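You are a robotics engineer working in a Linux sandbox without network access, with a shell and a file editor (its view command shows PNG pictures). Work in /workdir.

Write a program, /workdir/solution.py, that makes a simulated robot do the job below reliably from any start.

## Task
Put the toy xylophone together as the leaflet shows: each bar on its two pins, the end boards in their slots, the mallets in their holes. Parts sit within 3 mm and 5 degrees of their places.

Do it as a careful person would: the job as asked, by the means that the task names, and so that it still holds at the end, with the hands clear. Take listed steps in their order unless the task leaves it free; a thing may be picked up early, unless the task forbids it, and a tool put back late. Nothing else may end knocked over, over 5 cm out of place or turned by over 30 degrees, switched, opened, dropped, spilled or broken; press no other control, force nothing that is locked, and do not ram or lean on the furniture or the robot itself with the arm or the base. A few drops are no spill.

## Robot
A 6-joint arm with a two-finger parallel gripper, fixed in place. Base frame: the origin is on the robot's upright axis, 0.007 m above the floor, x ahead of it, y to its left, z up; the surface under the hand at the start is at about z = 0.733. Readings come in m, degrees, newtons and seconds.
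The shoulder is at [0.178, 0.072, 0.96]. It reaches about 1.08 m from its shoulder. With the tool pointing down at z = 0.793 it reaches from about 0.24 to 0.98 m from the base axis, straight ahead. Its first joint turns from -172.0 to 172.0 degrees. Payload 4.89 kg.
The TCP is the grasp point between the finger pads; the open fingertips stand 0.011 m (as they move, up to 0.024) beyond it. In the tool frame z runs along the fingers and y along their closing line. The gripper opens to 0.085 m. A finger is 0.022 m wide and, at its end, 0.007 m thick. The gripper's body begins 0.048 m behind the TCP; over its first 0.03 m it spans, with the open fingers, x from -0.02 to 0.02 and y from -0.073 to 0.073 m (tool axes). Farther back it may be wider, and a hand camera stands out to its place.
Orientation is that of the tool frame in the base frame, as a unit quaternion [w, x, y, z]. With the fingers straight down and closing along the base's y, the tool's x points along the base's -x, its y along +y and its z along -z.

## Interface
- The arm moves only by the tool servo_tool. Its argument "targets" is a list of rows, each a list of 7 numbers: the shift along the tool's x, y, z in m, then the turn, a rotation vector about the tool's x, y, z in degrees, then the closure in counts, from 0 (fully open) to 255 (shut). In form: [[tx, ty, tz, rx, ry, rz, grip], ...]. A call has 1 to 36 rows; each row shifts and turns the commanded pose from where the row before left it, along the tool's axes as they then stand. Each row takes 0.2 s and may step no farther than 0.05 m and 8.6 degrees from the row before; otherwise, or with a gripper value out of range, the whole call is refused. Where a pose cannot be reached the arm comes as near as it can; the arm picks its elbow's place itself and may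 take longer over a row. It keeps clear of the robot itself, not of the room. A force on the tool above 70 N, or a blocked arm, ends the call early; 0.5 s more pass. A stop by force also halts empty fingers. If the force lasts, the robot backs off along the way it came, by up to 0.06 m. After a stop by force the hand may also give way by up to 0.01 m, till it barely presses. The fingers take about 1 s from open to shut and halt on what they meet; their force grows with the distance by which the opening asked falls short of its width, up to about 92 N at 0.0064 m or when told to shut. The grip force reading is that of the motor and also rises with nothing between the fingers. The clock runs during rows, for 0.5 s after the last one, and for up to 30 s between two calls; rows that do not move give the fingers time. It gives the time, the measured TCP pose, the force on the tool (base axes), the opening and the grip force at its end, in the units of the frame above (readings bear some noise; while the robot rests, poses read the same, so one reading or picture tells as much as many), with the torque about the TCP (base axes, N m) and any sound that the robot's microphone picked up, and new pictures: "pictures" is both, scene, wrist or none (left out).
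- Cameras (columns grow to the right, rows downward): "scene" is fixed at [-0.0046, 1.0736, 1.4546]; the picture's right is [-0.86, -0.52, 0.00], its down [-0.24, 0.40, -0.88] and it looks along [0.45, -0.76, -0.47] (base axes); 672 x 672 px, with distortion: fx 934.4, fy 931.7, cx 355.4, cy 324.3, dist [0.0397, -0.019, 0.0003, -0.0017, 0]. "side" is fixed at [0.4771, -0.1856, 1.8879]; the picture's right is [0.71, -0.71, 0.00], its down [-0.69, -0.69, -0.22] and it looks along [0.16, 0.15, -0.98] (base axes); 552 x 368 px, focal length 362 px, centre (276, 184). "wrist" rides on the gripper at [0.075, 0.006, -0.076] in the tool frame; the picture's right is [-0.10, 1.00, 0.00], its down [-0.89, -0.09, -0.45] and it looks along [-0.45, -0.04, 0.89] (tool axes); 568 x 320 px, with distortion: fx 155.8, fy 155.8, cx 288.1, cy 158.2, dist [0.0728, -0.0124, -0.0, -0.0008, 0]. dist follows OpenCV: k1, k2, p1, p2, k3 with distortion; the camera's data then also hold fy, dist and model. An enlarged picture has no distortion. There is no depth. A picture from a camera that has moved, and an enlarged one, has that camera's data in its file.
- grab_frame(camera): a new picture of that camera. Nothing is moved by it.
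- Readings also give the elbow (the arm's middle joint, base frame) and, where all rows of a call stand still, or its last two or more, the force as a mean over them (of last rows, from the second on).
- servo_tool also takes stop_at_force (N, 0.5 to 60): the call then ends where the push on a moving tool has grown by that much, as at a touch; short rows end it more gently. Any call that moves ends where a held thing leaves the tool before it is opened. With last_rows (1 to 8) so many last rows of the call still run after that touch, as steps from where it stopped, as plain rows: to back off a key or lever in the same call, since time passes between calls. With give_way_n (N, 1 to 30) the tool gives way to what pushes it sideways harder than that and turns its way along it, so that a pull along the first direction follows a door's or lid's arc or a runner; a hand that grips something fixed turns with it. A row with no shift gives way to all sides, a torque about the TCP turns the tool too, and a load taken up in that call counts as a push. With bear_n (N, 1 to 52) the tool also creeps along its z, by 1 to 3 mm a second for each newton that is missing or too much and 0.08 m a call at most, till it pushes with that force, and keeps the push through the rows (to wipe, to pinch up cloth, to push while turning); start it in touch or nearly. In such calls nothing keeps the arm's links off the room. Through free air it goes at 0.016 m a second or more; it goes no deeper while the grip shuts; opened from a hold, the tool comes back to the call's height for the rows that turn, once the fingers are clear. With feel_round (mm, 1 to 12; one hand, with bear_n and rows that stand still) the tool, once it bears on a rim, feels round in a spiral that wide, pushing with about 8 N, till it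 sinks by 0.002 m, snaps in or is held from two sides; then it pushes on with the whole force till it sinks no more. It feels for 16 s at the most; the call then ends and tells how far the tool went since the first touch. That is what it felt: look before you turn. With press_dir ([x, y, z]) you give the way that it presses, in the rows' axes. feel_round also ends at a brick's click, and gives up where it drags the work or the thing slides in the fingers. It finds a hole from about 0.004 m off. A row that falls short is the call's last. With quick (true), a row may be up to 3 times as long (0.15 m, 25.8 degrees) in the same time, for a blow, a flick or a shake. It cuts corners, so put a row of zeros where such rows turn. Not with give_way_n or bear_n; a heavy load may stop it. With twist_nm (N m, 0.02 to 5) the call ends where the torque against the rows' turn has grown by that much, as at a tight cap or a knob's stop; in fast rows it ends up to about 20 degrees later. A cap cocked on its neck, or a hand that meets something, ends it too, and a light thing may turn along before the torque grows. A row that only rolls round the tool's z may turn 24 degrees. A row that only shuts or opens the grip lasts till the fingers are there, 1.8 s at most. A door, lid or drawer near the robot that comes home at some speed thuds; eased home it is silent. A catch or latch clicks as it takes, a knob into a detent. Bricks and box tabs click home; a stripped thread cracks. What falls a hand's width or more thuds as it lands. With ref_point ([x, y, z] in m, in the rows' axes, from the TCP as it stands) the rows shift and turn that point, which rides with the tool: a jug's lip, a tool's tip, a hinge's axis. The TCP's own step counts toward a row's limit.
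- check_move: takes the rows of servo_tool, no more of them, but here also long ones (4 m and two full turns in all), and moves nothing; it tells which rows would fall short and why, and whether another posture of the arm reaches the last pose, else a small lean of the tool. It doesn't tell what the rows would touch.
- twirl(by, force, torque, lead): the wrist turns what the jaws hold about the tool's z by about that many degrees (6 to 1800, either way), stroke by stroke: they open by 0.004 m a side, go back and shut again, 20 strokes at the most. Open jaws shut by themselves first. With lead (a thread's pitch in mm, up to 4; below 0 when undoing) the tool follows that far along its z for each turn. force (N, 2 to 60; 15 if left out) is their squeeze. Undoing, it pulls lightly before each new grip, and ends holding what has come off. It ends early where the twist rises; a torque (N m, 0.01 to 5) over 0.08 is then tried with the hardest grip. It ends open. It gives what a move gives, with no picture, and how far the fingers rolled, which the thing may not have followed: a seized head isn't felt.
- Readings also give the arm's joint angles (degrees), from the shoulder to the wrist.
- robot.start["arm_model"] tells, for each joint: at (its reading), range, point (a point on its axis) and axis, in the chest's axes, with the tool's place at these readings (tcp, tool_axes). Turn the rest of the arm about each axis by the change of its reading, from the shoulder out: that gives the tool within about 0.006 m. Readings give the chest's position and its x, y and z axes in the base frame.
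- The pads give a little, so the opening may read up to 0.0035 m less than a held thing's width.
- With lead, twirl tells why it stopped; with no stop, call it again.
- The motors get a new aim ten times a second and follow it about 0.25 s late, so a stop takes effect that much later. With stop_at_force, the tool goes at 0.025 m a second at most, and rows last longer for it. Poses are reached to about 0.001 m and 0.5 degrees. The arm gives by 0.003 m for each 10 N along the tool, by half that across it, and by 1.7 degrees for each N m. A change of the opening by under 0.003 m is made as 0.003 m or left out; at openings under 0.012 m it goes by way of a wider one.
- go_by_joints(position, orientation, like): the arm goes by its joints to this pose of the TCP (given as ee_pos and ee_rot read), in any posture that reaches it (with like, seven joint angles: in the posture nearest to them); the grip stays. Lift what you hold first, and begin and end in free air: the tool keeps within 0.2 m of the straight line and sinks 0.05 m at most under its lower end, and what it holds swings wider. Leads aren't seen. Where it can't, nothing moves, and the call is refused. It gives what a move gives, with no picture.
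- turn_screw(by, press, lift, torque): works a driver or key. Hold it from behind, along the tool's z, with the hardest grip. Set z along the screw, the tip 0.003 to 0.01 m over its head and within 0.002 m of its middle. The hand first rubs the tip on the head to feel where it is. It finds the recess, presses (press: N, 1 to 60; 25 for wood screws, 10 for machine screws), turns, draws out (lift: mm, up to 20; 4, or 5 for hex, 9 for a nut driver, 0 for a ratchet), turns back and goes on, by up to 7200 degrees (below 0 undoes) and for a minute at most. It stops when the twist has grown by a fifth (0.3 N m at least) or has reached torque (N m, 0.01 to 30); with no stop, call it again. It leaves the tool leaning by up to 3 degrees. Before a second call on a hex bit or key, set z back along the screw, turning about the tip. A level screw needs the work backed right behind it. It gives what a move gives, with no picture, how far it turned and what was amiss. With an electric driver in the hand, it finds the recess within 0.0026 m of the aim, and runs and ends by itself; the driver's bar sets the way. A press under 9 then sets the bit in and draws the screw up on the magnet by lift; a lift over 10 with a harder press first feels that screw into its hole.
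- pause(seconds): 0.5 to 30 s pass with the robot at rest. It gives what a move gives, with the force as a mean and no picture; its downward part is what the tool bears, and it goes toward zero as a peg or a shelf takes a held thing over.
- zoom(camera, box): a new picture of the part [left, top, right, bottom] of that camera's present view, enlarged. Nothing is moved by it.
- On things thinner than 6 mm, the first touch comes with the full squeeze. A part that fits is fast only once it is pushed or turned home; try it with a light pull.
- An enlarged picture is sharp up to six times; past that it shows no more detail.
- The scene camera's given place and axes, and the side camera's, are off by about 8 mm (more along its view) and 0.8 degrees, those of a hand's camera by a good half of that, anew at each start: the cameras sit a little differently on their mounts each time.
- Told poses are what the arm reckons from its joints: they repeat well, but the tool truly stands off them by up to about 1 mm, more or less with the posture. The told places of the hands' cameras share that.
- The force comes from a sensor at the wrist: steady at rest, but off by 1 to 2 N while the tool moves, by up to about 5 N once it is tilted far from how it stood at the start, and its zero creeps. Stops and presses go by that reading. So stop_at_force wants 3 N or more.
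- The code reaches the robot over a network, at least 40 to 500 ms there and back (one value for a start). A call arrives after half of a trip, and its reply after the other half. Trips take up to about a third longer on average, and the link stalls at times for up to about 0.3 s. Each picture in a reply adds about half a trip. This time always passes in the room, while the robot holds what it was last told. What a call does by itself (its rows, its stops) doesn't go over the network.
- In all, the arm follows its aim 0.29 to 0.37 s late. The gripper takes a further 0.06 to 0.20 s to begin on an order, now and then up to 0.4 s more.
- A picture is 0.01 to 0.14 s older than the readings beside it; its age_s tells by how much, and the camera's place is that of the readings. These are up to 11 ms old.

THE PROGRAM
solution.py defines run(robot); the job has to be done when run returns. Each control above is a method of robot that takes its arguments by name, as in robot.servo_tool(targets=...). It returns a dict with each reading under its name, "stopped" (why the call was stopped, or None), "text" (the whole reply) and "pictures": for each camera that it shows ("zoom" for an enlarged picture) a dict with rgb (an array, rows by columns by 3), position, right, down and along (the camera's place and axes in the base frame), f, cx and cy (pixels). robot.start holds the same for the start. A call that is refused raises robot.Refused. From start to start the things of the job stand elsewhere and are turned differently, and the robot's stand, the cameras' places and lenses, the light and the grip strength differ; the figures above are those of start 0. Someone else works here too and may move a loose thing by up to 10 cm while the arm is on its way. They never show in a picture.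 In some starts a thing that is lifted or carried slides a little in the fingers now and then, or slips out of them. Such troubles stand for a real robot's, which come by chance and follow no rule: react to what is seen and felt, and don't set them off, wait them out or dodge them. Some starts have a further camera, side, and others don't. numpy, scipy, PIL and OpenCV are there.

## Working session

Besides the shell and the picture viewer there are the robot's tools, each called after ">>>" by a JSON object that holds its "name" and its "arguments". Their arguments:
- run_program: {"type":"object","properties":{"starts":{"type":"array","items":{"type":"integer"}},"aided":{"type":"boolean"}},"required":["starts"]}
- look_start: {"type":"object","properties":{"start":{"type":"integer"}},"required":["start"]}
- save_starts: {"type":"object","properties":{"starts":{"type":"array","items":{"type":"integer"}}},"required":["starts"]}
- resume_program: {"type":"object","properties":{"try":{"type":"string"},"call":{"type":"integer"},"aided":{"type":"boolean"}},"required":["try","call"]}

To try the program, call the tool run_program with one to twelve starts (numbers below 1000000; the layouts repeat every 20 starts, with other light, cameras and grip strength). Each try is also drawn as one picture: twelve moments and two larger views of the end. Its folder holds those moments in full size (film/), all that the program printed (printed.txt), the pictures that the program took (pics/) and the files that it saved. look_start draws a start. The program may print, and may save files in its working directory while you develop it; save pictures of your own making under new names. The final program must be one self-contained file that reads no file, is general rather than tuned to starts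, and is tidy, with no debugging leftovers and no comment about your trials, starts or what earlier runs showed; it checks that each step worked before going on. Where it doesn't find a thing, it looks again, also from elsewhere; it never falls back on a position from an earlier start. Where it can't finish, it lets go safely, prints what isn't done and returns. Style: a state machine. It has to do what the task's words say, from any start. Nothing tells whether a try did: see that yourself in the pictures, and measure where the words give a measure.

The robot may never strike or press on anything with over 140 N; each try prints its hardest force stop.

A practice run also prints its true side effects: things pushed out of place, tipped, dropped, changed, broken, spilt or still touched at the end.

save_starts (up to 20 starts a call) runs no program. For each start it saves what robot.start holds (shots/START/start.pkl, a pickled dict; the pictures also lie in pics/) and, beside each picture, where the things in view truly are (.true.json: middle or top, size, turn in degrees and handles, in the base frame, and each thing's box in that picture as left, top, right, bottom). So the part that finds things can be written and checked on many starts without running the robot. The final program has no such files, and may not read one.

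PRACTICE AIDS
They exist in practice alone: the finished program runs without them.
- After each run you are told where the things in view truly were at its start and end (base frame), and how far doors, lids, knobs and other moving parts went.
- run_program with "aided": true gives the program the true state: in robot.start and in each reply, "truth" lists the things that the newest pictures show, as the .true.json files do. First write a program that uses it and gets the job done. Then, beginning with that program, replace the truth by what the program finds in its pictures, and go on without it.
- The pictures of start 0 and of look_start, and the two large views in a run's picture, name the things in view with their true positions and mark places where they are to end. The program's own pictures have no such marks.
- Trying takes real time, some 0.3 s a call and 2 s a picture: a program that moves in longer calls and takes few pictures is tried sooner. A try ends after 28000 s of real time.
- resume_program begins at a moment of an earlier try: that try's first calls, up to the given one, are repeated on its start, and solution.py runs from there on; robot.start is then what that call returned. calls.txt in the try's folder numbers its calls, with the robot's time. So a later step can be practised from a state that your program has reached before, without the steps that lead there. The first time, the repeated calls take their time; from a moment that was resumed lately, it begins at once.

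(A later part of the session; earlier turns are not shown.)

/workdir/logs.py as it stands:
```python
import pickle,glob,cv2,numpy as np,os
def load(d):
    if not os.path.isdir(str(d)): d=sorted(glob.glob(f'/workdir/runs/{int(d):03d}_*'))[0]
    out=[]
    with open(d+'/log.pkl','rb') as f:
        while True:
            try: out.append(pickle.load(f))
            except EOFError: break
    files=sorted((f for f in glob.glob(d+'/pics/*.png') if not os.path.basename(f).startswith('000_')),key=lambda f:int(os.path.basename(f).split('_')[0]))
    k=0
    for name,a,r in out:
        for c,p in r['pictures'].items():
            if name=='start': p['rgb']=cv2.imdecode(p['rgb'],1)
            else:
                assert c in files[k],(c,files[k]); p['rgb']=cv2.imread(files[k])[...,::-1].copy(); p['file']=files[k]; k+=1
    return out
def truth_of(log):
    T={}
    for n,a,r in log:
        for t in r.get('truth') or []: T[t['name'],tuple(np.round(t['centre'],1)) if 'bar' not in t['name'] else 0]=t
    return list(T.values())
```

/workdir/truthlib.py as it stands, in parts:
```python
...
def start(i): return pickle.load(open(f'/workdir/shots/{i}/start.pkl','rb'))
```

>>> {"name": "run_program", "arguments": {"starts": [20,21,22,23,24,25,26,27,28,49], "aided": true}}

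```text
start 20: the program ran to its end; ended at 75 s after 48 calls; force stops 0; side effects: none; picture: runs/006_start20/film.png
truly, at the start (base frame, m): xylophone body middle [0.596, 0.096, 0.789], turned -78.0 degrees; red xylophone bar middle [0.521, -0.204, 0.75], turned -42.0 degrees; orange xylophone bar middle [0.55, 0.431, 0.75], turned 6.0 degrees; yellow xylophone bar middle [0.675, -0.285, 0.75], turned 137.0 degrees; green xylophone bar middle [0.718, 0.22, 0.75], turned -27.0 degrees; teal xylophone bar middle [0.546, 0.323, 0.75], turned 90.0 degrees; blue xylophone bar middle [0.574, -0.098, 0.75], turned 72.0 degrees; purple xylophone bar middle [0.839, 0.254, 0.739], turned 103.0 degrees; pink xylophone bar middle [0.453, -0.351, 0.739], turned 67.0 degrees; gold end board middle [0.671, 0.42, 0.8], turned 81.0 degrees; toy mallet middle [0.659, 0.347, 0.818], turned 148.0 degrees; gold end board middle [0.71, -0.167, 0.8], turned -81.0 degrees; toy mallet middle [0.699, -0.095, 0.818], turned -156.0 degrees; holding block middle [0.705, -0.136, 0.757], turned 99.0 degrees; tea towel middle [0.636, -0.476, 0.753], its own corners [[0.663, -0.391, 0.744], [0.749, -0.512, 0.74], [0.616, -0.506, 0.781], [0.566, -0.377, 0.734]], 27% lying open; xylophone leaflet middle [0.925, -0.308, 0.866], turned -85.0 degrees
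truly, at the end (base frame, m): xylophone body middle [0.596, 0.096, 0.789], turned -78.0 degrees; red xylophone bar middle [0.521, -0.204, 0.75], turned -42.0 degrees; orange xylophone bar middle [0.55, 0.431, 0.75], turned 6.0 degrees; yellow xylophone bar middle [0.675, -0.285, 0.75], turned 137.0 degrees; green xylophone bar middle [0.718, 0.22, 0.75], turned -27.0 degrees; teal xylophone bar middle [0.546, 0.323, 0.75], turned 90.0 degrees; blue xylophone bar middle [0.574, -0.098, 0.75], turned 72.0 degrees; purple xylophone bar middle [0.839, 0.254, 0.739], turned 103.0 degrees; pink xylophone bar middle [0.453, -0.351, 0.739], turned 67.0 degrees; gold end board middle [0.671, 0.42, 0.8], turned 81.0 degrees; toy mallet middle [0.659, 0.347, 0.818], turned 148.0 degrees; gold end board middle [0.71, -0.167, 0.8], turned -81.0 degrees; toy mallet middle [0.699, -0.095, 0.818], turned -156.0 degrees; grey felt board middle [0.62, 0.107, 0.738], turned -85.0 degrees; holding block middle [0.705, -0.136, 0.757], turned 99.0 degrees; holding block middle [0.666, 0.388, 0.757], turned -99.0 degrees

start 21: the program ran to its end; ended at 85 s after 48 calls; force stops 0; side effects: none; picture: runs/006_start21/film.png
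truly, at the start (base frame, m): xylophone body middle [0.632, 0.098, 0.797], turned -88.0 degrees; red xylophone bar middle [0.599, 0.324, 0.758], turned -105.0 degrees; orange xylophone bar middle [0.624, -0.168, 0.758], turned -106.0 degrees; yellow xylophone bar middle [0.792, 0.202, 0.758], turned -178.0 degrees; green xylophone bar middle [0.623, -0.354, 0.748], turned 102.0 degrees; teal xylophone bar middle [0.62, 0.492, 0.758], turned 100.0 degrees; blue xylophone bar middle [0.485, -0.088, 0.748], turned 179.0 degrees; purple xylophone bar middle [0.759, 0.509, 0.758], turned 69.0 degrees; pink xylophone bar middle [0.762, -0.277, 0.758], turned 93.0 degrees; gold end board middle [0.753, 0.344, 0.808], turned -80.0 degrees; toy mallet middle [0.741, 0.415, 0.826], turned -18.0 degrees; gold end board middle [0.776, -0.202, 0.808], turned -95.0 degrees; toy mallet middle [0.781, -0.129, 0.826], turned -25.0 degrees; grey felt board middle [0.672, 0.108, 0.747], turned -87.0 degrees
truly, at the end (base frame, m): xylophone body middle [0.632, 0.098, 0.797], turned -88.0 degrees; red xylophone bar middle [0.599, 0.324, 0.758], turned -105.0 degrees; orange xylophone bar middle [0.624, -0.168, 0.758], turned -106.0 degrees; yellow xylophone bar middle [0.792, 0.202, 0.758], turned -178.0 degrees; green xylophone bar middle [0.623, -0.354, 0.748], turned 102.0 degrees; teal xylophone bar middle [0.62, 0.492, 0.758], turned 100.0 degrees; blue xylophone bar middle [0.485, -0.088, 0.748], turned 179.0 degrees; purple xylophone bar middle [0.759, 0.509, 0.758], turned 69.0 degrees; pink xylophone bar middle [0.762, -0.277, 0.758], turned 93.0 degrees; gold end board middle [0.753, 0.344, 0.808], turned -80.0 degrees; toy mallet middle [0.741, 0.415, 0.826], turned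 -18.0 degrees; gold end board middle [0.776, -0.202, 0.808], turned -95.0 degrees; toy mallet middle [0.781, -0.129, 0.826], turned -25.0 degrees; grey felt board middle [0.672, 0.108, 0.747], turned -87.0 degrees; holding block middle [0.748, 0.374, 0.765], turned 100.0 degrees; holding block middle [0.778, -0.171, 0.765], turned 86.0 degrees

start 22: the program ran to its end; ended at 72 s after 48 calls; force stops 0; side effects: none; picture: runs/006_start22/film.png
truly, at the start (base frame, m): xylophone body middle [0.565, 0.045, 0.796], turned -82.0 degrees; red xylophone bar middle [0.731, 0.026, 0.759], turned -66.0 degrees; orange xylophone bar middle [0.461, 0.27, 0.759], turned -82.0 degrees; yellow xylophone bar middle [0.66, 0.418, 0.759], turned 127.0 degrees; green xylophone bar middle [0.658, -0.338, 0.759], turned 102.0 degrees; teal xylophone bar middle [0.562, 0.418, 0.759], turned 138.0 degrees; blue xylophone bar middle [0.515, -0.21, 0.759], turned 141.0 degrees; purple xylophone bar middle [0.725, 0.192, 0.759], turned 150.0 degrees; pink xylophone bar middle [0.529, -0.333, 0.759], turned 20.0 degrees; gold end board middle [0.655, 0.248, 0.807], turned -94.0 degrees; toy mallet middle [0.659, 0.319, 0.824], turned 165.0 degrees; gold end board middle [0.706, -0.202, 0.807], turned 79.0 degrees; toy mallet middle [0.692, -0.272, 0.824], turned -65.0 degrees; holding block middle [0.7, -0.232, 0.765], turned -101.0 degrees; grey felt board middle [0.613, 0.026, 0.747], turned -84.0 degrees; tea towel middle [0.626, -0.553, 0.762], its own corners [[0.653, -0.468, 0.752], [0.738, -0.589, 0.749], [0.606, -0.582, 0.79], [0.556, -0.454, 0.743]], 27% lying open
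truly, at the end (base frame, m): xylophone body middle [0.565, 0.045, 0.796], turned -82.0 degrees; red xylophone bar middle [0.731, 0.026, 0.759], turned -66.0 degrees; orange xylophone bar middle [0.461, 0.27, 0.759], turned -82.0 degrees; yellow xylophone bar middle [0.66, 0.418, 0.759], turned 127.0 degrees; green xylophone bar middle [0.658, -0.338, 0.759], turned 102.0 degrees; teal xylophone bar middle [0.562, 0.418, 0.759], turned 138.0 degrees; blue xylophone bar middle [0.515, -0.21, 0.759], turned 141.0 degrees; purple xylophone bar middle [0.725, 0.192, 0.759], turned 150.0 degrees; pink xylophone bar middle [0.529, -0.333, 0.759], turned 20.0 degrees; gold end board middle [0.655, 0.248, 0.807], turned -94.0 degrees; toy mallet middle [0.659, 0.319, 0.824], turned 165.0 degrees; gold end board middle [0.706, -0.202, 0.807], turned 79.0 degrees; toy mallet middle [0.692, -0.272, 0.824], turned -65.0 degrees; grey felt board middle [0.613, 0.026, 0.747], turned -84.0 degrees; holding block middle [0.657, 0.279, 0.765], turned 86.0 degrees; holding block middle [0.7, -0.232, 0.765], turned -101.0 degrees

start 23: the program ran to its end; ended at 67 s after 48 calls; force stops 0; side effects: none; picture: runs/006_start23/film.png
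truly, at the start (base frame, m): xylophone body middle [0.64, 0.062, 0.786], turned -92.0 degrees; red xylophone bar middle [0.702, -0.383, 0.739], turned 96.0 degrees; orange xylophone bar middle [0.6, 0.454, 0.749], turned -21.0 degrees; yellow xylophone bar middle [0.594, 0.316, 0.749], turned -170.0 degrees; green xylophone bar middle [0.573, -0.218, 0.749], turned 166.0 degrees; teal xylophone bar middle [0.854, 0.07, 0.739], turned -173.0 degrees; blue xylophone bar middle [0.755, 0.182, 0.749], turned -6.0 degrees; purple xylophone bar middle [0.651, -0.128, 0.749], turned 111.0 degrees; pink xylophone bar middle [0.94, 0.011, 0.739], turned 51.0 degrees; gold end board middle [0.728, 0.342, 0.797], turned 125.0 degrees; toy mallet middle [0.768, 0.285, 0.814], turned 8.0 degrees; gold end board middle [0.776, -0.235, 0.797], turned -91.0 degrees; toy mallet middle [0.778, -0.166, 0.814], turned 18.0 degrees; grey felt board middle [0.682, 0.07, 0.738], turned -89.0 degrees; holding block middle [0.745, 0.317, 0.756], turned -55.0 degrees
truly, at the end (base frame, m): xylophone body middle [0.64, 0.062, 0.786], turned -92.0 degrees; red xylophone bar middle [0.702, -0.383, 0.739], turned 96.0 degrees; orange xylophone bar middle [0.6, 0.454, 0.749], turned -21.0 degrees; yellow xylophone bar middle [0.594, 0.316, 0.749], turned -170.0 degrees; green xylophone bar middle [0.573, -0.218, 0.749], turned 166.0 degrees; teal xylophone bar middle [0.854, 0.07, 0.739], turned -173.0 degrees; blue xylophone bar middle [0.755, 0.182, 0.749], turned -6.0 degrees; purple xylophone bar middle [0.651, -0.128, 0.749], turned 111.0 degrees; pink xylophone bar middle [0.94, 0.011, 0.739], turned 51.0 degrees; gold end board middle [0.728, 0.342, 0.797], turned 125.0 degrees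; toy mallet middle [0.768, 0.285, 0.814], turned 8.0 degrees; gold end board middle [0.776, -0.235, 0.797], turned -91.0 degrees; toy mallet middle [0.778, -0.166, 0.814], turned 18.0 degrees; grey felt board middle [0.682, 0.07, 0.738], turned -89.0 degrees; holding block middle [0.745, 0.317, 0.756], turned -55.0 degrees; holding block middle [0.777, -0.205, 0.756], turned 89.0 degrees

start 24: the program ran to its end; ended at 71 s after 48 calls; force stops 0; side effects: none; picture: runs/006_start24/film.png
truly, at the start (base frame, m): xylophone body middle [0.745, 0.053, 0.799], turned -89.0 degrees; red xylophone bar middle [0.9, -0.025, 0.76], turned 6.0 degrees; orange xylophone bar middle [0.657, 0.285, 0.76], turned 73.0 degrees; yellow xylophone bar middle [0.825, -0.288, 0.76], turned -103.0 degrees; green xylophone bar middle [0.73, 0.398, 0.76], turned 9.0 degrees; teal xylophone bar middle [0.964, 0.185, 0.75], turned -166.0 degrees; blue xylophone bar middle [0.71, -0.16, 0.76], turned -125.0 degrees; purple xylophone bar middle [0.832, 0.451, 0.76], turned -99.0 degrees; pink xylophone bar middle [0.831, -0.351, 0.757], turned -65.0 degrees; gold end board middle [0.829, 0.318, 0.811], turned -90.0 degrees; toy mallet middle [0.829, 0.393, 0.829], turned 61.0 degrees; gold end board middle [0.878, -0.159, 0.811], turned 85.0 degrees; toy mallet middle [0.871, -0.234, 0.829], turned -13.0 degrees
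truly, at the end (base frame, m): xylophone body middle [0.745, 0.053, 0.799], turned -89.0 degrees; red xylophone bar middle [0.9, -0.025, 0.76], turned 6.0 degrees; orange xylophone bar middle [0.657, 0.285, 0.76], turned 73.0 degrees; yellow xylophone bar middle [0.825, -0.288, 0.76], turned -103.0 degrees; green xylophone bar middle [0.73, 0.398, 0.76], turned 9.0 degrees; teal xylophone bar middle [0.964, 0.185, 0.75], turned -166.0 degrees; blue xylophone bar middle [0.71, -0.16, 0.76], turned -125.0 degrees; purple xylophone bar middle [0.832, 0.451, 0.76], turned -99.0 degrees; pink xylophone bar middle [0.831, -0.351, 0.757], turned -65.0 degrees; gold end board middle [0.829, 0.318, 0.811], turned -90.0 degrees; toy mallet middle [0.829, 0.393, 0.829], turned 61.0 degrees; gold end board middle [0.878, -0.159, 0.811], turned 85.0 degrees; toy mallet middle [0.871, -0.234, 0.829], turned -13.0 degrees; grey felt board middle [0.773, 0.073, 0.748], turned -88.0 degrees; holding block middle [0.875, -0.191, 0.767], turned -95.0 degrees; holding block middle [0.829, 0.35, 0.767], turned 90.0 degrees

start 25: the program ran to its end; ended at 83 s after 48 calls; force stops 0; side effects: none; picture: runs/006_start25/film.png
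truly, at the start (base frame, m): xylophone body middle [0.695, 0.015, 0.799], turned -99.0 degrees; red xylophone bar middle [0.704, 0.215, 0.764], turned 94.0 degrees; orange xylophone bar middle [0.63, 0.394, 0.764], turned 44.0 degrees; yellow xylophone bar middle [0.617, -0.346, 0.764], turned -19.0 degrees; green xylophone bar middle [0.673, -0.226, 0.764], turned -108.0 degrees; teal xylophone bar middle [0.814, 0.485, 0.754], turned 101.0 degrees; blue xylophone bar middle [0.71, 0.267, 0.764], turned 83.0 degrees; purple xylophone bar middle [0.705, -0.158, 0.764], turned 88.0 degrees; pink xylophone bar middle [0.965, -0.028, 0.754], turned 169.0 degrees; gold end board middle [0.831, 0.236, 0.809], turned -65.0 degrees; toy mallet middle [0.803, 0.295, 0.825], turned 25.0 degrees; gold end board middle [0.808, -0.237, 0.809], turned -90.0 degrees; toy mallet middle [0.808, -0.172, 0.825], turned 58.0 degrees
truly, at the end (base frame, m): xylophone body middle [0.695, 0.015, 0.799], turned -99.0 degrees; red xylophone bar middle [0.704, 0.215, 0.764], turned 94.0 degrees; orange xylophone bar middle [0.63, 0.394, 0.764], turned 44.0 degrees; yellow xylophone bar middle [0.617, -0.346, 0.764], turned -19.0 degrees; green xylophone bar middle [0.673, -0.226, 0.764], turned -108.0 degrees; teal xylophone bar middle [0.814, 0.485, 0.754], turned 101.0 degrees; blue xylophone bar middle [0.71, 0.267, 0.764], turned 83.0 degrees; purple xylophone bar middle [0.705, -0.158, 0.764], turned 88.0 degrees; pink xylophone bar middle [0.965, -0.028, 0.754], turned 169.0 degrees; gold end board middle [0.831, 0.236, 0.809], turned -65.0 degrees; toy mallet middle [0.803, 0.295, 0.825], turned 25.0 degrees; gold end board middle [0.808, -0.237, 0.809], turned -90.0 degrees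; toy mallet middle [0.808, -0.172, 0.825], turned 58.0 degrees; grey felt board middle [0.742, 0.032, 0.754], turned -92.0 degrees; holding block middle [0.808, -0.209, 0.77], turned 90.0 degrees; holding block middle [0.819, 0.261, 0.77], turned 115.0 degrees

start 26: the program ran to its end; ended at 76 s after 48 calls; force stops 0; side effects: none; picture: runs/006_start26/film.png
truly, at the start (base frame, m): xylophone body middle [0.629, -0.104, 0.804], turned -86.0 degrees; red xylophone bar middle [0.6, -0.516, 0.765], turned 164.0 degrees; orange xylophone bar middle [0.567, 0.101, 0.765], turned -66.0 degrees; yellow xylophone bar middle [0.568, 0.184, 0.765], turned -54.0 degrees; green xylophone bar middle [0.62, -0.313, 0.765], turned -79.0 degrees; teal xylophone bar middle [0.934, 0.076, 0.755], turned 141.0 degrees; blue xylophone bar middle [0.743, -0.481, 0.765], turned -90.0 degrees; purple xylophone bar middle [0.692, 0.266, 0.765], turned -111.0 degrees; pink xylophone bar middle [0.549, -0.438, 0.764], turned -96.0 degrees; gold end board middle [0.713, 0.113, 0.816], turned -76.0 degrees; toy mallet middle [0.696, 0.186, 0.834], turned 175.0 degrees; gold end board middle [0.762, -0.397, 0.816], turned -72.0 degrees; toy mallet middle [0.74, -0.326, 0.834], turned 70.0 degrees; yellow t-shirt middle [0.571, 0.448, 0.78], its own corners (two of the hem, then the upper outer ends) [[0.584, 0.37, 0.75], [0.568, 0.44, 0.75], [0.665, 0.506, 0.749], [0.5, 0.386, 0.749]], the middle of its top edge [0.586, 0.533, 0.753], 21% lying open; holding block middle [0.706, 0.144, 0.772], turned 104.0 degrees
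truly, at the end (base frame, m): xylophone body middle [0.629, -0.104, 0.804], turned -86.0 degrees; red xylophone bar middle [0.6, -0.516, 0.765], turned 164.0 degrees; orange xylophone bar middle [0.567, 0.101, 0.765], turned -66.0 degrees; yellow xylophone bar middle [0.568, 0.184, 0.765], turned -54.0 degrees; green xylophone bar middle [0.62, -0.313, 0.765], turned -79.0 degrees; teal xylophone bar middle [0.934, 0.076, 0.755], turned 141.0 degrees; blue xylophone bar middle [0.743, -0.481, 0.765], turned -90.0 degrees; purple xylophone bar middle [0.692, 0.266, 0.765], turned -111.0 degrees; pink xylophone bar middle [0.549, -0.438, 0.764], turned -96.0 degrees; gold end board middle [0.713, 0.113, 0.816], turned -76.0 degrees; toy mallet middle [0.696, 0.186, 0.834], turned 175.0 degrees; gold end board middle [0.762, -0.397, 0.816], turned -72.0 degrees; toy mallet middle [0.74, -0.326, 0.834], turned 70.0 degrees; grey felt board middle [0.655, -0.115, 0.754], turned -84.0 degrees; holding block middle [0.706, 0.144, 0.772], turned 104.0 degrees; holding block middle [0.753, -0.367, 0.772], turned 108.0 degrees
0.42 -0.42 [-0.0015 -0.0004 -0.0006]

start 27: the program ran to its end; ended at 90 s after 48 calls; force stops 0; side effects: none; picture: runs/006_start27/film.png
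truly, at the start (base frame, m): xylophone body middle [0.765, -0.021, 0.802], turned -87.0 degrees; red xylophone bar middle [0.971, -0.151, 0.762], turned -59.0 degrees; orange xylophone bar middle [0.989, 0.075, 0.756], turned -175.0 degrees; yellow xylophone bar middle [0.633, 0.141, 0.765], turned -87.0 degrees; green xylophone bar middle [0.837, -0.424, 0.766], turned 111.0 degrees; teal xylophone bar middle [0.696, 0.354, 0.766], turned -29.0 degrees; blue xylophone bar middle [0.688, -0.264, 0.766], turned 115.0 degrees; purple xylophone bar middle [0.658, 0.235, 0.766], turned 175.0 degrees; pink xylophone bar middle [0.726, -0.399, 0.766], turned 126.0 degrees; gold end board middle [0.844, 0.246, 0.812], turned -90.0 degrees; toy mallet middle [0.844, 0.313, 0.828], turned -26.0 degrees; gold end board middle [0.877, -0.33, 0.812], turned -90.0 degrees; toy mallet middle [0.877, -0.263, 0.828], turned -55.0 degrees; grey felt board middle [0.786, -0.028, 0.755], turned -86.0 degrees
truly, at the end (base frame, m): xylophone body middle [0.765, -0.021, 0.802], turned -87.0 degrees; red xylophone bar middle [0.971, -0.151, 0.762], turned -59.0 degrees; orange xylophone bar middle [0.989, 0.075, 0.756], turned -175.0 degrees; yellow xylophone bar middle [0.633, 0.141, 0.765], turned -87.0 degrees; green xylophone bar middle [0.837, -0.424, 0.766], turned 111.0 degrees; teal xylophone bar middle [0.696, 0.354, 0.766], turned -29.0 degrees; blue xylophone bar middle [0.688, -0.264, 0.766], turned 115.0 degrees; purple xylophone bar middle [0.658, 0.235, 0.766], turned 175.0 degrees; pink xylophone bar middle [0.726, -0.399, 0.766], turned 126.0 degrees; gold end board middle [0.844, 0.246, 0.812], turned -90.0 degrees; toy mallet middle [0.844, 0.313, 0.828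], turned -26.0 degrees; gold end board middle [0.877, -0.33, 0.812], turned -90.0 degrees; toy mallet middle [0.877, -0.263, 0.828], turned -55.0 degrees; grey felt board middle [0.786, -0.028, 0.755], turned -86.0 degrees; holding block middle [0.877, -0.301, 0.773], turned 90.0 degrees; holding block middle [0.844, 0.275, 0.773], turned 90.0 degrees

start 28: the program ran to its end; ended at 70 s after 48 calls; force stops 0; side effects: none; picture: runs/006_start28/film.png
truly, at the start (base frame, m): xylophone body middle [0.72, 0.016, 0.795], turned -82.0 degrees; red xylophone bar middle [0.931, -0.104, 0.754], turned -37.0 degrees; orange xylophone bar middle [0.692, 0.326, 0.759], turned -44.0 degrees; yellow xylophone bar middle [0.758, 0.22, 0.759], turned 34.0 degrees; green xylophone bar middle [0.679, -0.473, 0.749], turned -82.0 degrees; teal xylophone bar middle [0.814, 0.38, 0.759], turned 15.0 degrees; blue xylophone bar middle [0.682, -0.196, 0.759], turned 89.0 degrees; purple xylophone bar middle [0.665, -0.298, 0.759], turned -13.0 degrees; pink xylophone bar middle [0.863, 0.061, 0.759], turned -144.0 degrees; gold end board middle [0.835, 0.277, 0.805], turned 96.0 degrees; toy mallet middle [0.842, 0.21, 0.822], turned -143.0 degrees; gold end board middle [0.859, -0.25, 0.805], turned -75.0 degrees; toy mallet middle [0.842, -0.184, 0.822], turned 159.0 degrees
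truly, at the end (base frame, m): xylophone body middle [0.72, 0.016, 0.795], turned -82.0 degrees; red xylophone bar middle [0.931, -0.104, 0.754], turned -37.0 degrees; orange xylophone bar middle [0.692, 0.326, 0.759], turned -44.0 degrees; yellow xylophone bar middle [0.758, 0.22, 0.759], turned 34.0 degrees; green xylophone bar middle [0.679, -0.473, 0.749], turned -82.0 degrees; teal xylophone bar middle [0.814, 0.38, 0.759], turned 15.0 degrees; blue xylophone bar middle [0.682, -0.196, 0.759], turned 89.0 degrees; purple xylophone bar middle [0.665, -0.298, 0.759], turned -13.0 degrees; pink xylophone bar middle [0.863, 0.061, 0.759], turned -144.0 degrees; gold end board middle [0.835, 0.277, 0.805], turned 96.0 degrees; toy mallet middle [0.842, 0.21, 0.822], turned -143.0 degrees; gold end board middle [0.859, -0.25, 0.805], turned -75.0 degrees; toy mallet middle [0.842, -0.184, 0.822], turned 159.0 degrees; grey felt board middle [0.757, 0.01, 0.748], turned -89.0 degrees; holding block middle [0.838, 0.248, 0.765], turned -84.0 degrees; holding block middle [0.852, -0.222, 0.765], turned 105.0 degrees

start 49: the program ran to its end; ended at 73 s after 48 calls; force stops 0; side effects: none; picture: runs/006_start49/film.png
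truly, at the start (base frame, m): xylophone body middle [0.759, 0.005, 0.8], turned -72.0 degrees; red xylophone bar middle [1.03, 0.005, 0.749], turned -177.0 degrees; orange xylophone bar middle [1.016, 0.227, 0.749], turned 179.0 degrees; yellow xylophone bar middle [0.736, 0.209, 0.76], turned -86.0 degrees; green xylophone bar middle [0.873, -0.411, 0.759], turned 10.0 degrees; teal xylophone bar middle [0.638, 0.336, 0.76], turned -158.0 degrees; blue xylophone bar middle [0.733, -0.225, 0.76], turned 128.0 degrees; purple xylophone bar middle [0.725, -0.327, 0.76], turned -19.0 degrees; pink xylophone bar middle [0.905, 0.111, 0.76], turned 16.0 degrees; gold end board middle [0.855, 0.294, 0.812], turned 102.0 degrees; toy mallet middle [0.87, 0.22, 0.83], turned -151.0 degrees; gold end board middle [0.91, -0.303, 0.812], turned -79.0 degrees; toy mallet middle [0.896, -0.229, 0.83], turned -180.0 degrees
truly, at the end (base frame, m): xylophone body middle [0.759, 0.005, 0.8], turned -72.0 degrees; red xylophone bar middle [1.03, 0.005, 0.749], turned -177.0 degrees; orange xylophone bar middle [1.016, 0.227, 0.749], turned 179.0 degrees; yellow xylophone bar middle [0.736, 0.209, 0.76], turned -86.0 degrees; green xylophone bar middle [0.873, -0.411, 0.759], turned 10.0 degrees; teal xylophone bar middle [0.638, 0.336, 0.76], turned -158.0 degrees; blue xylophone bar middle [0.733, -0.225, 0.76], turned 128.0 degrees; purple xylophone bar middle [0.725, -0.327, 0.76], turned -19.0 degrees; pink xylophone bar middle [0.905, 0.111, 0.76], turned 16.0 degrees; gold end board middle [0.855, 0.294, 0.812], turned 102.0 degrees; toy mallet middle [0.87, 0.22, 0.83], turned -151.0 degrees; gold end board middle [0.91, -0.303, 0.812], turned -79.0 degrees; toy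 mallet middle [0.896, -0.229, 0.83], turned -180.0 degrees; grey felt board middle [0.787, -0.006, 0.748], turned -85.0 degrees; holding block middle [0.861, 0.262, 0.767], turned -78.0 degrees; holding block middle [0.904, -0.271, 0.767], turned 101.0 degrees
```

>>> {"name": "run_program", "arguments": {"starts": [50,31,32,33,34,35,36,37,38,39], "aided": true}}

```text
start 50: the program ran to its end; ended at 92 s after 48 calls; force stops 0; side effects: none; picture: runs/007_start50/film.png
truly, at the start (base frame, m): xylophone body middle [0.749, -0.012, 0.805], turned -100.0 degrees; red xylophone bar middle [0.924, -0.099, 0.763], turned 3.0 degrees; orange xylophone bar middle [0.689, 0.325, 0.767], turned 15.0 degrees; yellow xylophone bar middle [0.735, 0.214, 0.767], turned 100.0 degrees; green xylophone bar middle [0.702, -0.397, 0.767], turned 97.0 degrees; teal xylophone bar middle [0.904, 0.393, 0.767], turned 30.0 degrees; blue xylophone bar middle [0.609, -0.225, 0.765], turned 115.0 degrees; purple xylophone bar middle [0.948, 0.079, 0.763], turned -23.0 degrees; pink xylophone bar middle [0.707, -0.323, 0.767], turned 134.0 degrees; gold end board middle [0.912, 0.285, 0.816], turned 65.0 degrees; toy mallet middle [0.883, 0.22, 0.834], turned -93.0 degrees; gold end board middle [0.836, -0.332, 0.816], turned -89.0 degrees; toy mallet middle [0.835, -0.26, 0.834], turned -165.0 degrees
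truly, at the end (base frame, m): xylophone body middle [0.749, -0.012, 0.805], turned -100.0 degrees; red xylophone bar middle [0.924, -0.099, 0.763], turned 3.0 degrees; orange xylophone bar middle [0.689, 0.325, 0.767], turned 15.0 degrees; yellow xylophone bar middle [0.735, 0.214, 0.767], turned 100.0 degrees; green xylophone bar middle [0.702, -0.397, 0.767], turned 97.0 degrees; teal xylophone bar middle [0.904, 0.393, 0.767], turned 30.0 degrees; blue xylophone bar middle [0.609, -0.225, 0.765], turned 115.0 degrees; purple xylophone bar middle [0.948, 0.079, 0.763], turned -23.0 degrees; pink xylophone bar middle [0.707, -0.323, 0.767], turned 134.0 degrees; gold end board middle [0.912, 0.285, 0.816], turned 65.0 degrees; toy mallet middle [0.883, 0.22, 0.834], turned -93.0 degrees; gold end board middle [0.836, -0.332, 0.816], turned -89.0 degrees; toy mallet middle [0.835, -0.26, 0.834], turned -165.0 degrees; grey felt board middle [0.784, -0.006, 0.755], turned -97.0 degrees; holding block middle [0.835, -0.301, 0.774], turned 91.0 degrees; holding block middle [0.9, 0.257, 0.774], turned -115.0 degrees

start 31: the program ran to its end; ended at 76 s after 48 calls; force stops 0; side effects: none; picture: runs/007_start31/film.png
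truly, at the start (base frame, m): xylophone body middle [0.662, 0.026, 0.802], turned -94.0 degrees; red xylophone bar middle [0.723, -0.423, 0.755], turned 92.0 degrees; orange xylophone bar middle [0.549, 0.41, 0.766], turned -77.0 degrees; yellow xylophone bar middle [0.713, 0.416, 0.766], turned -41.0 degrees; green xylophone bar middle [0.591, -0.372, 0.763], turned 176.0 degrees; teal xylophone bar middle [0.638, 0.247, 0.766], turned 113.0 degrees; blue xylophone bar middle [0.672, -0.161, 0.766], turned -94.0 degrees; purple xylophone bar middle [0.581, 0.318, 0.766], turned -174.0 degrees; pink xylophone bar middle [0.559, -0.269, 0.766], turned -108.0 degrees; gold end board middle [0.763, 0.264, 0.812], turned -91.0 degrees; toy mallet middle [0.764, 0.332, 0.829], turned -172.0 degrees; gold end board middle [0.793, -0.231, 0.812], turned -97.0 degrees; toy mallet middle [0.801, -0.163, 0.829], turned -132.0 degrees; holding block middle [0.763, 0.293, 0.772], turned 89.0 degrees; grey felt board middle [0.685, 0.039, 0.754], turned -88.0 degrees
truly, at the end (base frame, m): xylophone body middle [0.662, 0.026, 0.802], turned -94.0 degrees; red xylophone bar middle [0.723, -0.423, 0.755], turned 92.0 degrees; orange xylophone bar middle [0.549, 0.41, 0.766], turned -77.0 degrees; yellow xylophone bar middle [0.713, 0.416, 0.766], turned -41.0 degrees; green xylophone bar middle [0.591, -0.372, 0.763], turned 176.0 degrees; teal xylophone bar middle [0.638, 0.247, 0.766], turned 113.0 degrees; blue xylophone bar middle [0.672, -0.161, 0.766], turned -94.0 degrees; purple xylophone bar middle [0.581, 0.318, 0.766], turned -174.0 degrees; pink xylophone bar middle [0.559, -0.269, 0.766], turned -108.0 degrees; gold end board middle [0.763, 0.264, 0.812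], turned -91.0 degrees; toy mallet middle [0.764, 0.332, 0.829], turned -172.0 degrees; gold end board middle [0.793, -0.231, 0.812], turned -97.0 degrees; toy mallet middle [0.801, -0.163, 0.829], turned -132.0 degrees; grey felt board middle [0.685, 0.039, 0.754], turned -88.0 degrees; holding block middle [0.796, -0.202, 0.772], turned 83.0 degrees; holding block middle [0.763, 0.293, 0.772], turned 89.0 degrees

start 32: the program ran to its end; ended at 86 s after 48 calls; force stops 0; side effects: none; picture: runs/007_start32/film.png
truly, at the start (base frame, m): xylophone body middle [0.601, 0.039, 0.785], turned -86.0 degrees; red xylophone bar middle [0.469, -0.277, 0.75], turned 108.0 degrees; orange xylophone bar middle [0.586, 0.344, 0.75], turned -112.0 degrees; yellow xylophone bar middle [0.576, 0.22, 0.75], turned 87.0 degrees; green xylophone bar middle [0.576, -0.417, 0.739], turned -104.0 degrees; teal xylophone bar middle [0.642, 0.396, 0.75], turned -99.0 degrees; blue xylophone bar middle [0.582, -0.31, 0.75], turned 170.0 degrees; purple xylophone bar middle [0.55, -0.192, 0.75], turned -42.0 degrees; pink xylophone bar middle [0.61, 0.282, 0.75], turned 80.0 degrees; gold end board middle [0.705, 0.321, 0.795], turned 121.0 degrees; toy mallet middle [0.74, 0.264, 0.811], turned 90.0 degrees; gold end board middle [0.699, -0.224, 0.795], turned 38.0 degrees; toy mallet middle [0.646, -0.265, 0.811], turned -178.0 degrees; grey felt board middle [0.628, 0.024, 0.739], turned -94.0 degrees; holding block middle [0.72, 0.296, 0.756], turned -59.0 degrees
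truly, at the end (base frame, m): xylophone body middle [0.601, 0.039, 0.785], turned -86.0 degrees; red xylophone bar middle [0.469, -0.277, 0.75], turned 108.0 degrees; orange xylophone bar middle [0.586, 0.344, 0.75], turned -112.0 degrees; yellow xylophone bar middle [0.576, 0.22, 0.75], turned 87.0 degrees; green xylophone bar middle [0.576, -0.417, 0.739], turned -104.0 degrees; teal xylophone bar middle [0.642, 0.396, 0.75], turned -99.0 degrees; blue xylophone bar middle [0.582, -0.31, 0.75], turned 170.0 degrees; purple xylophone bar middle [0.55, -0.192, 0.75], turned -42.0 degrees; pink xylophone bar middle [0.61, 0.282, 0.75], turned 80.0 degrees; gold end board middle [0.705, 0.321, 0.795], turned 121.0 degrees; toy mallet middle [0.74, 0.264, 0.811], turned 90.0 degrees; gold end board middle [0.699, -0.224, 0.795], turned 38.0 degrees; toy mallet middle [0.646, -0.265, 0.811], turned -178.0 degrees; grey felt board middle [0.628, 0.024, 0.739], turned -94.0 degrees; holding block middle [0.72, 0.296, 0.756], turned -59.0 degrees; holding block middle [0.676, -0.242, 0.756], turned -142.0 degrees

start 33: the program ran to its end; ended at 67 s after 48 calls; force stops 0; side effects: none; picture: runs/007_start33/film.png
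truly, at the start (base frame, m): xylophone body middle [0.721, -0.047, 0.797], turned -89.0 degrees; red xylophone bar middle [0.7, 0.163, 0.758], turned 84.0 degrees; orange xylophone bar middle [0.671, 0.379, 0.754], turned 76.0 degrees; yellow xylophone bar middle [0.858, -0.19, 0.758], turned -45.0 degrees; green xylophone bar middle [0.684, -0.495, 0.747], turned 97.0 degrees; teal xylophone bar middle [0.673, 0.273, 0.758], turned 106.0 degrees; blue xylophone bar middle [0.59, -0.277, 0.758], turned 108.0 degrees; purple xylophone bar middle [0.693, 0.215, 0.758], turned 80.0 degrees; pink xylophone bar middle [0.656, -0.385, 0.758], turned -125.0 degrees; gold end board middle [0.847, 0.179, 0.809], turned -95.0 degrees; toy mallet middle [0.854, 0.253, 0.827], turned -129.0 degrees; gold end board middle [0.798, -0.381, 0.809], turned -95.0 degrees; toy mallet middle [0.805, -0.307, 0.827], turned -146.0 degrees
truly, at the end (base frame, m): xylophone body middle [0.721, -0.047, 0.797], turned -89.0 degrees; red xylophone bar middle [0.7, 0.163, 0.758], turned 84.0 degrees; orange xylophone bar middle [0.671, 0.379, 0.754], turned 76.0 degrees; yellow xylophone bar middle [0.858, -0.19, 0.758], turned -45.0 degrees; green xylophone bar middle [0.684, -0.495, 0.747], turned 97.0 degrees; teal xylophone bar middle [0.673, 0.273, 0.758], turned 106.0 degrees; blue xylophone bar middle [0.59, -0.277, 0.758], turned 108.0 degrees; purple xylophone bar middle [0.693, 0.215, 0.758], turned 80.0 degrees; pink xylophone bar middle [0.656, -0.385, 0.758], turned -125.0 degrees; gold end board middle [0.847, 0.179, 0.809], turned -95.0 degrees; toy mallet middle [0.854, 0.253, 0.827], turned -129.0 degrees; gold end board middle [0.798, -0.381, 0.809], turned -95.0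 degrees; toy mallet middle [0.805, -0.307, 0.827], turned -146.0 degrees; grey felt board middle [0.744, -0.05, 0.746], turned -95.0 degrees; holding block middle [0.85, 0.211, 0.765], turned 85.0 degrees; holding block middle [0.801, -0.349, 0.765], turned 85.0 degrees

start 34: the program ran to its end; ended at 70 s after 48 calls; force stops 0; side effects: none; picture: runs/007_start34/film.png
truly, at the start (base frame, m): xylophone body middle [0.664, -0.159, 0.783], turned -93.0 degrees; red xylophone bar middle [0.562, -0.607, 0.737], turned 87.0 degrees; orange xylophone bar middle [0.543, 0.273, 0.737], turned -65.0 degrees; yellow xylophone bar middle [0.629, 0.059, 0.748], turned -141.0 degrees; green xylophone bar middle [0.549, -0.491, 0.748], turned 133.0 degrees; teal xylophone bar middle [0.808, 0.187, 0.748], turned -85.0 degrees; blue xylophone bar middle [0.591, -0.342, 0.748], turned -96.0 degrees; purple xylophone bar middle [0.805, -0.072, 0.748], turned -4.0 degrees; pink xylophone bar middle [0.758, -0.52, 0.748], turned 76.0 degrees; gold end board middle [0.779, 0.05, 0.794], turned -79.0 degrees; toy mallet middle [0.766, 0.116, 0.81], turned -177.0 degrees; gold end board middle [0.743, -0.441, 0.794], turned -121.0 degrees; toy mallet middle [0.778, -0.383, 0.81], turned 55.0 degrees; grey felt board middle [0.697, -0.161, 0.737], turned -93.0 degrees
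truly, at the end (base frame, m): xylophone body middle [0.664, -0.159, 0.783], turned -93.0 degrees; red xylophone bar middle [0.562, -0.607, 0.737], turned 87.0 degrees; orange xylophone bar middle [0.543, 0.273, 0.737], turned -65.0 degrees; yellow xylophone bar middle [0.629, 0.059, 0.748], turned -141.0 degrees; green xylophone bar middle [0.549, -0.491, 0.748], turned 133.0 degrees; teal xylophone bar middle [0.808, 0.187, 0.748], turned -85.0 degrees; blue xylophone bar middle [0.591, -0.342, 0.748], turned -96.0 degrees; purple xylophone bar middle [0.805, -0.072, 0.748], turned -4.0 degrees; pink xylophone bar middle [0.758, -0.52, 0.748], turned 76.0 degrees; gold end board middle [0.779, 0.05, 0.794], turned -79.0 degrees; toy mallet middle [0.766, 0.116, 0.81], turned -177.0 degrees; gold end board middle [0.743, -0.441, 0.794], turned -121.0 degrees; toy mallet middle [0.778, -0.383, 0.81], turned 55.0 degrees; grey felt board middle [0.697, -0.161, 0.737], turned -93.0 degrees; holding block middle [0.773, 0.078, 0.754], turned 101.0 degrees; holding block middle [0.758, -0.416, 0.754], turned 59.0 degrees

start 35: the program ran to its end; ended at 67 s after 48 calls; force stops 0; side effects: none; picture: runs/007_start35/film.png
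truly, at the start (base frame, m): xylophone body middle [0.69, -0.003, 0.794], turned -108.0 degrees; red xylophone bar middle [0.642, -0.274, 0.759], turned 100.0 degrees; orange xylophone bar middle [0.8, 0.373, 0.759], turned 80.0 degrees; yellow xylophone bar middle [0.674, 0.198, 0.759], turned -95.0 degrees; green xylophone bar middle [0.615, -0.407, 0.759], turned 171.0 degrees; teal xylophone bar middle [0.657, -0.199, 0.759], turned 109.0 degrees; blue xylophone bar middle [0.605, 0.355, 0.759], turned -65.0 degrees; purple xylophone bar middle [0.641, 0.271, 0.759], turned -78.0 degrees; pink xylophone bar middle [0.696, -0.335, 0.759], turned -170.0 degrees; gold end board middle [0.791, 0.228, 0.804], turned -91.0 degrees; toy mallet middle [0.792, 0.293, 0.82], turned 101.0 degrees; gold end board middle [0.789, -0.279, 0.804], turned 82.0 degrees; toy mallet middle [0.78, -0.343, 0.82], turned -45.0 degrees
truly, at the end (base frame, m): xylophone body middle [0.69, -0.003, 0.794], turned -108.0 degrees; red xylophone bar middle [0.642, -0.274, 0.759], turned 100.0 degrees; orange xylophone bar middle [0.8, 0.373, 0.759], turned 80.0 degrees; yellow xylophone bar middle [0.674, 0.198, 0.759], turned -95.0 degrees; green xylophone bar middle [0.615, -0.407, 0.759], turned 171.0 degrees; teal xylophone bar middle [0.657, -0.199, 0.759], turned 109.0 degrees; blue xylophone bar middle [0.605, 0.355, 0.759], turned -65.0 degrees; purple xylophone bar middle [0.641, 0.271, 0.759], turned -78.0 degrees; pink xylophone bar middle [0.696, -0.335, 0.759], turned -170.0 degrees; gold end board middle [0.791, 0.228, 0.804], turned -91.0 degrees; toy mallet middle [0.792, 0.293, 0.82], turned 101.0 degrees; gold end board middle [0.789, -0.279, 0.804], turned 82.0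 degrees; toy mallet middle [0.78, -0.343, 0.82], turned -45.0 degrees; grey felt board middle [0.712, -0.01, 0.748], turned -92.0 degrees; holding block middle [0.791, 0.256, 0.765], turned 89.0 degrees; holding block middle [0.785, -0.306, 0.765], turned -98.0 degrees

start 36: the program ran to its end; ended at 88 s after 48 calls; force stops 0; side effects: none; picture: runs/007_start36/film.png
truly, at the start (base frame, m): xylophone body middle [0.759, -0.091, 0.798], turned -98.0 degrees; red xylophone bar middle [0.661, 0.093, 0.763], turned 100.0 degrees; orange xylophone bar middle [0.725, 0.251, 0.763], turned 71.0 degrees; yellow xylophone bar middle [0.71, -0.364, 0.763], turned 77.0 degrees; green xylophone bar middle [0.74, -0.307, 0.763], turned -78.0 degrees; teal xylophone bar middle [0.754, 0.32, 0.762], turned -51.0 degrees; blue xylophone bar middle [0.822, -0.494, 0.763], turned -117.0 degrees; purple xylophone bar middle [0.725, 0.18, 0.763], turned 105.0 degrees; pink xylophone bar middle [0.899, -0.223, 0.763], turned -99.0 degrees; gold end board middle [0.858, 0.151, 0.809], turned -84.0 degrees; toy mallet middle [0.85, 0.217, 0.825], turned 145.0 degrees; gold end board middle [0.849, -0.422, 0.809], turned -95.0 degrees; toy mallet middle [0.855, -0.355, 0.825], turned -18.0 degrees
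truly, at the end (base frame, m): xylophone body middle [0.759, -0.091, 0.798], turned -98.0 degrees; red xylophone bar middle [0.661, 0.093, 0.763], turned 100.0 degrees; orange xylophone bar middle [0.725, 0.251, 0.763], turned 71.0 degrees; yellow xylophone bar middle [0.71, -0.364, 0.763], turned 77.0 degrees; green xylophone bar middle [0.74, -0.307, 0.763], turned -78.0 degrees; teal xylophone bar middle [0.754, 0.32, 0.762], turned -51.0 degrees; blue xylophone bar middle [0.822, -0.494, 0.763], turned -117.0 degrees; purple xylophone bar middle [0.725, 0.18, 0.763], turned 105.0 degrees; pink xylophone bar middle [0.899, -0.223, 0.763], turned -99.0 degrees; gold end board middle [0.858, 0.151, 0.809], turned -84.0 degrees; toy mallet middle [0.85, 0.217, 0.825], turned 145.0 degrees; gold end board middle [0.849, -0.422, 0.809], turned -95.0 degrees; toy mallet middle [0.855, -0.355, 0.825], turned -18.0 degrees; grey felt board middle [0.781, -0.095, 0.752], turned -91.0 degrees; holding block middle [0.854, 0.179, 0.769], turned 96.0 degrees; holding block middle [0.852, -0.393, 0.769], turned 85.0 degrees

start 37: the program ran to its end; ended at 81 s after 48 calls; force stops 0; side effects: none; picture: runs/007_start37/film.png
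truly, at the start (base frame, m): xylophone body middle [0.594, 0.006, 0.785], turned -95.0 degrees; red xylophone bar middle [0.748, -0.151, 0.749], turned -123.0 degrees; orange xylophone bar middle [0.605, 0.221, 0.75], turned 69.0 degrees; yellow xylophone bar middle [0.735, 0.138, 0.75], turned -35.0 degrees; green xylophone bar middle [0.665, -0.433, 0.745], turned -74.0 degrees; teal xylophone bar middle [0.586, 0.296, 0.75], turned -92.0 degrees; blue xylophone bar middle [0.489, -0.201, 0.75], turned 14.0 degrees; purple xylophone bar middle [0.662, 0.4, 0.75], turned -71.0 degrees; pink xylophone bar middle [0.478, -0.339, 0.75], turned 172.0 degrees; gold end board middle [0.734, 0.248, 0.796], turned -104.0 degrees; toy mallet middle [0.75, 0.313, 0.812], turned -119.0 degrees; gold end board middle [0.692, -0.306, 0.796], turned -93.0 degrees; toy mallet middle [0.695, -0.24, 0.812], turned 125.0 degrees; grey felt board middle [0.627, 0.003, 0.739], turned -95.0 degrees; holding block middle [0.741, 0.276, 0.756], turned 76.0 degrees
truly, at the end (base frame, m): xylophone body middle [0.594, 0.006, 0.785], turned -95.0 degrees; red xylophone bar middle [0.748, -0.151, 0.749], turned -123.0 degrees; orange xylophone bar middle [0.605, 0.221, 0.75], turned 69.0 degrees; yellow xylophone bar middle [0.735, 0.138, 0.75], turned -35.0 degrees; green xylophone bar middle [0.665, -0.433, 0.745], turned -74.0 degrees; teal xylophone bar middle [0.586, 0.296, 0.75], turned -92.0 degrees; blue xylophone bar middle [0.489, -0.201, 0.75], turned 14.0 degrees; purple xylophone bar middle [0.662, 0.4, 0.75], turned -71.0 degrees; pink xylophone bar middle [0.478, -0.339, 0.75], turned 172.0 degrees; gold end board middle [0.734, 0.248, 0.796], turned -104.0 degrees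; toy mallet middle [0.75, 0.313, 0.812], turned -119.0 degrees; gold end board middle [0.692, -0.306, 0.796], turned -93.0 degrees; toy mallet middle [0.695, -0.24, 0.812], turned 125.0 degrees; grey felt board middle [0.627, 0.003, 0.739], turned -95.0 degrees; holding block middle [0.693, -0.278, 0.756], turned 87.0 degrees; holding block middle [0.741, 0.276, 0.756], turned 76.0 degrees

start 38: the program ran to its end; ended at 66 s after 48 calls; force stops 0; side effects: none; picture: runs/007_start38/film.png
truly, at the start (base frame, m): xylophone body middle [0.656, 0.11, 0.796], turned -85.0 degrees; red xylophone bar middle [0.654, -0.148, 0.756], turned -82.0 degrees; orange xylophone bar middle [0.601, 0.448, 0.756], turned 113.0 degrees; yellow xylophone bar middle [0.652, 0.322, 0.756], turned -102.0 degrees; green xylophone bar middle [0.606, -0.297, 0.756], turned -128.0 degrees; teal xylophone bar middle [0.641, 0.551, 0.746], turned 90.0 degrees; blue xylophone bar middle [0.551, -0.048, 0.746], turned -174.0 degrees; purple xylophone bar middle [0.573, 0.375, 0.756], turned 111.0 degrees; pink xylophone bar middle [0.732, -0.289, 0.755], turned -150.0 degrees; gold end board middle [0.723, 0.42, 0.808], turned 116.0 degrees; toy mallet middle [0.756, 0.352, 0.827], turned -120.0 degrees; gold end board middle [0.811, -0.161, 0.808], turned -76.0 degrees; toy mallet middle [0.793, -0.087, 0.827], turned 76.0 degrees
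truly, at the end (base frame, m): xylophone body middle [0.656, 0.11, 0.796], turned -85.0 degrees; red xylophone bar middle [0.654, -0.148, 0.756], turned -82.0 degrees; orange xylophone bar middle [0.601, 0.448, 0.756], turned 113.0 degrees; yellow xylophone bar middle [0.652, 0.322, 0.756], turned -102.0 degrees; green xylophone bar middle [0.606, -0.297, 0.756], turned -128.0 degrees; teal xylophone bar middle [0.641, 0.551, 0.746], turned 90.0 degrees; blue xylophone bar middle [0.551, -0.048, 0.746], turned -174.0 degrees; purple xylophone bar middle [0.573, 0.375, 0.756], turned 111.0 degrees; pink xylophone bar middle [0.732, -0.289, 0.755], turned -150.0 degrees; gold end board middle [0.723, 0.42, 0.808], turned 116.0 degrees; toy mallet middle [0.756, 0.352, 0.827], turned -120.0 degrees; gold end board middle [0.811, -0.161, 0.808], turned -76.0 degrees; toy mallet middle [0.793, -0.087, 0.827], turned 76.0 degrees; grey felt board middle [0.69, 0.113, 0.745], turned -85.0 degrees; holding block middle [0.803, -0.129, 0.763], turned 104.0 degrees; holding block middle [0.737, 0.39, 0.763], turned -64.0 degrees

start 39: the program ran to its end; ended at 64 s after 48 calls; force stops 0; side effects: none; picture: runs/007_start39/film.png
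truly, at the start (base frame, m): xylophone body middle [0.656, 0.009, 0.795], turned -94.0 degrees; red xylophone bar middle [0.866, -0.088, 0.751], turned -69.0 degrees; orange xylophone bar middle [0.662, 0.225, 0.756], turned 71.0 degrees; yellow xylophone bar middle [0.606, 0.288, 0.756], turned 71.0 degrees; green xylophone bar middle [0.396, -0.321, 0.745], turned 10.0 degrees; teal xylophone bar middle [0.631, 0.391, 0.756], turned 171.0 degrees; blue xylophone bar middle [0.611, -0.196, 0.756], turned 97.0 degrees; purple xylophone bar middle [0.843, 0.125, 0.753], turned -144.0 degrees; pink xylophone bar middle [0.625, -0.282, 0.756], turned -18.0 degrees; gold end board middle [0.791, 0.212, 0.807], turned -92.0 degrees; toy mallet middle [0.793, 0.286, 0.825], turned 32.0 degrees; gold end board middle [0.734, -0.278, 0.807], turned -87.0 degrees; toy mallet middle [0.729, -0.204, 0.825], turned 2.0 degrees; holding block middle [0.732, -0.246, 0.763], turned 94.0 degrees
truly, at the end (base frame, m): xylophone body middle [0.656, 0.009, 0.795], turned -94.0 degrees; red xylophone bar middle [0.866, -0.088, 0.751], turned -69.0 degrees; orange xylophone bar middle [0.662, 0.225, 0.756], turned 71.0 degrees; yellow xylophone bar middle [0.606, 0.288, 0.756], turned 71.0 degrees; green xylophone bar middle [0.396, -0.321, 0.745], turned 10.0 degrees; teal xylophone bar middle [0.631, 0.391, 0.756], turned 171.0 degrees; blue xylophone bar middle [0.611, -0.196, 0.756], turned 97.0 degrees; purple xylophone bar middle [0.843, 0.125, 0.753], turned -144.0 degrees; pink xylophone bar middle [0.625, -0.282, 0.756], turned -18.0 degrees; gold end board middle [0.791, 0.212, 0.807], turned -92.0 degrees; toy mallet middle [0.793, 0.286, 0.825], turned 32.0 degrees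; gold end board middle [0.734, -0.278, 0.807], turned -87.0 degrees; toy mallet middle [0.729, -0.204, 0.825], turned 2.0 degrees; grey felt board middle [0.689, 0.007, 0.744], turned -94.0 degrees; holding block middle [0.732, -0.246, 0.763], turned 94.0 degrees; holding block middle [0.792, 0.244, 0.763], turned 88.0 degrees
```

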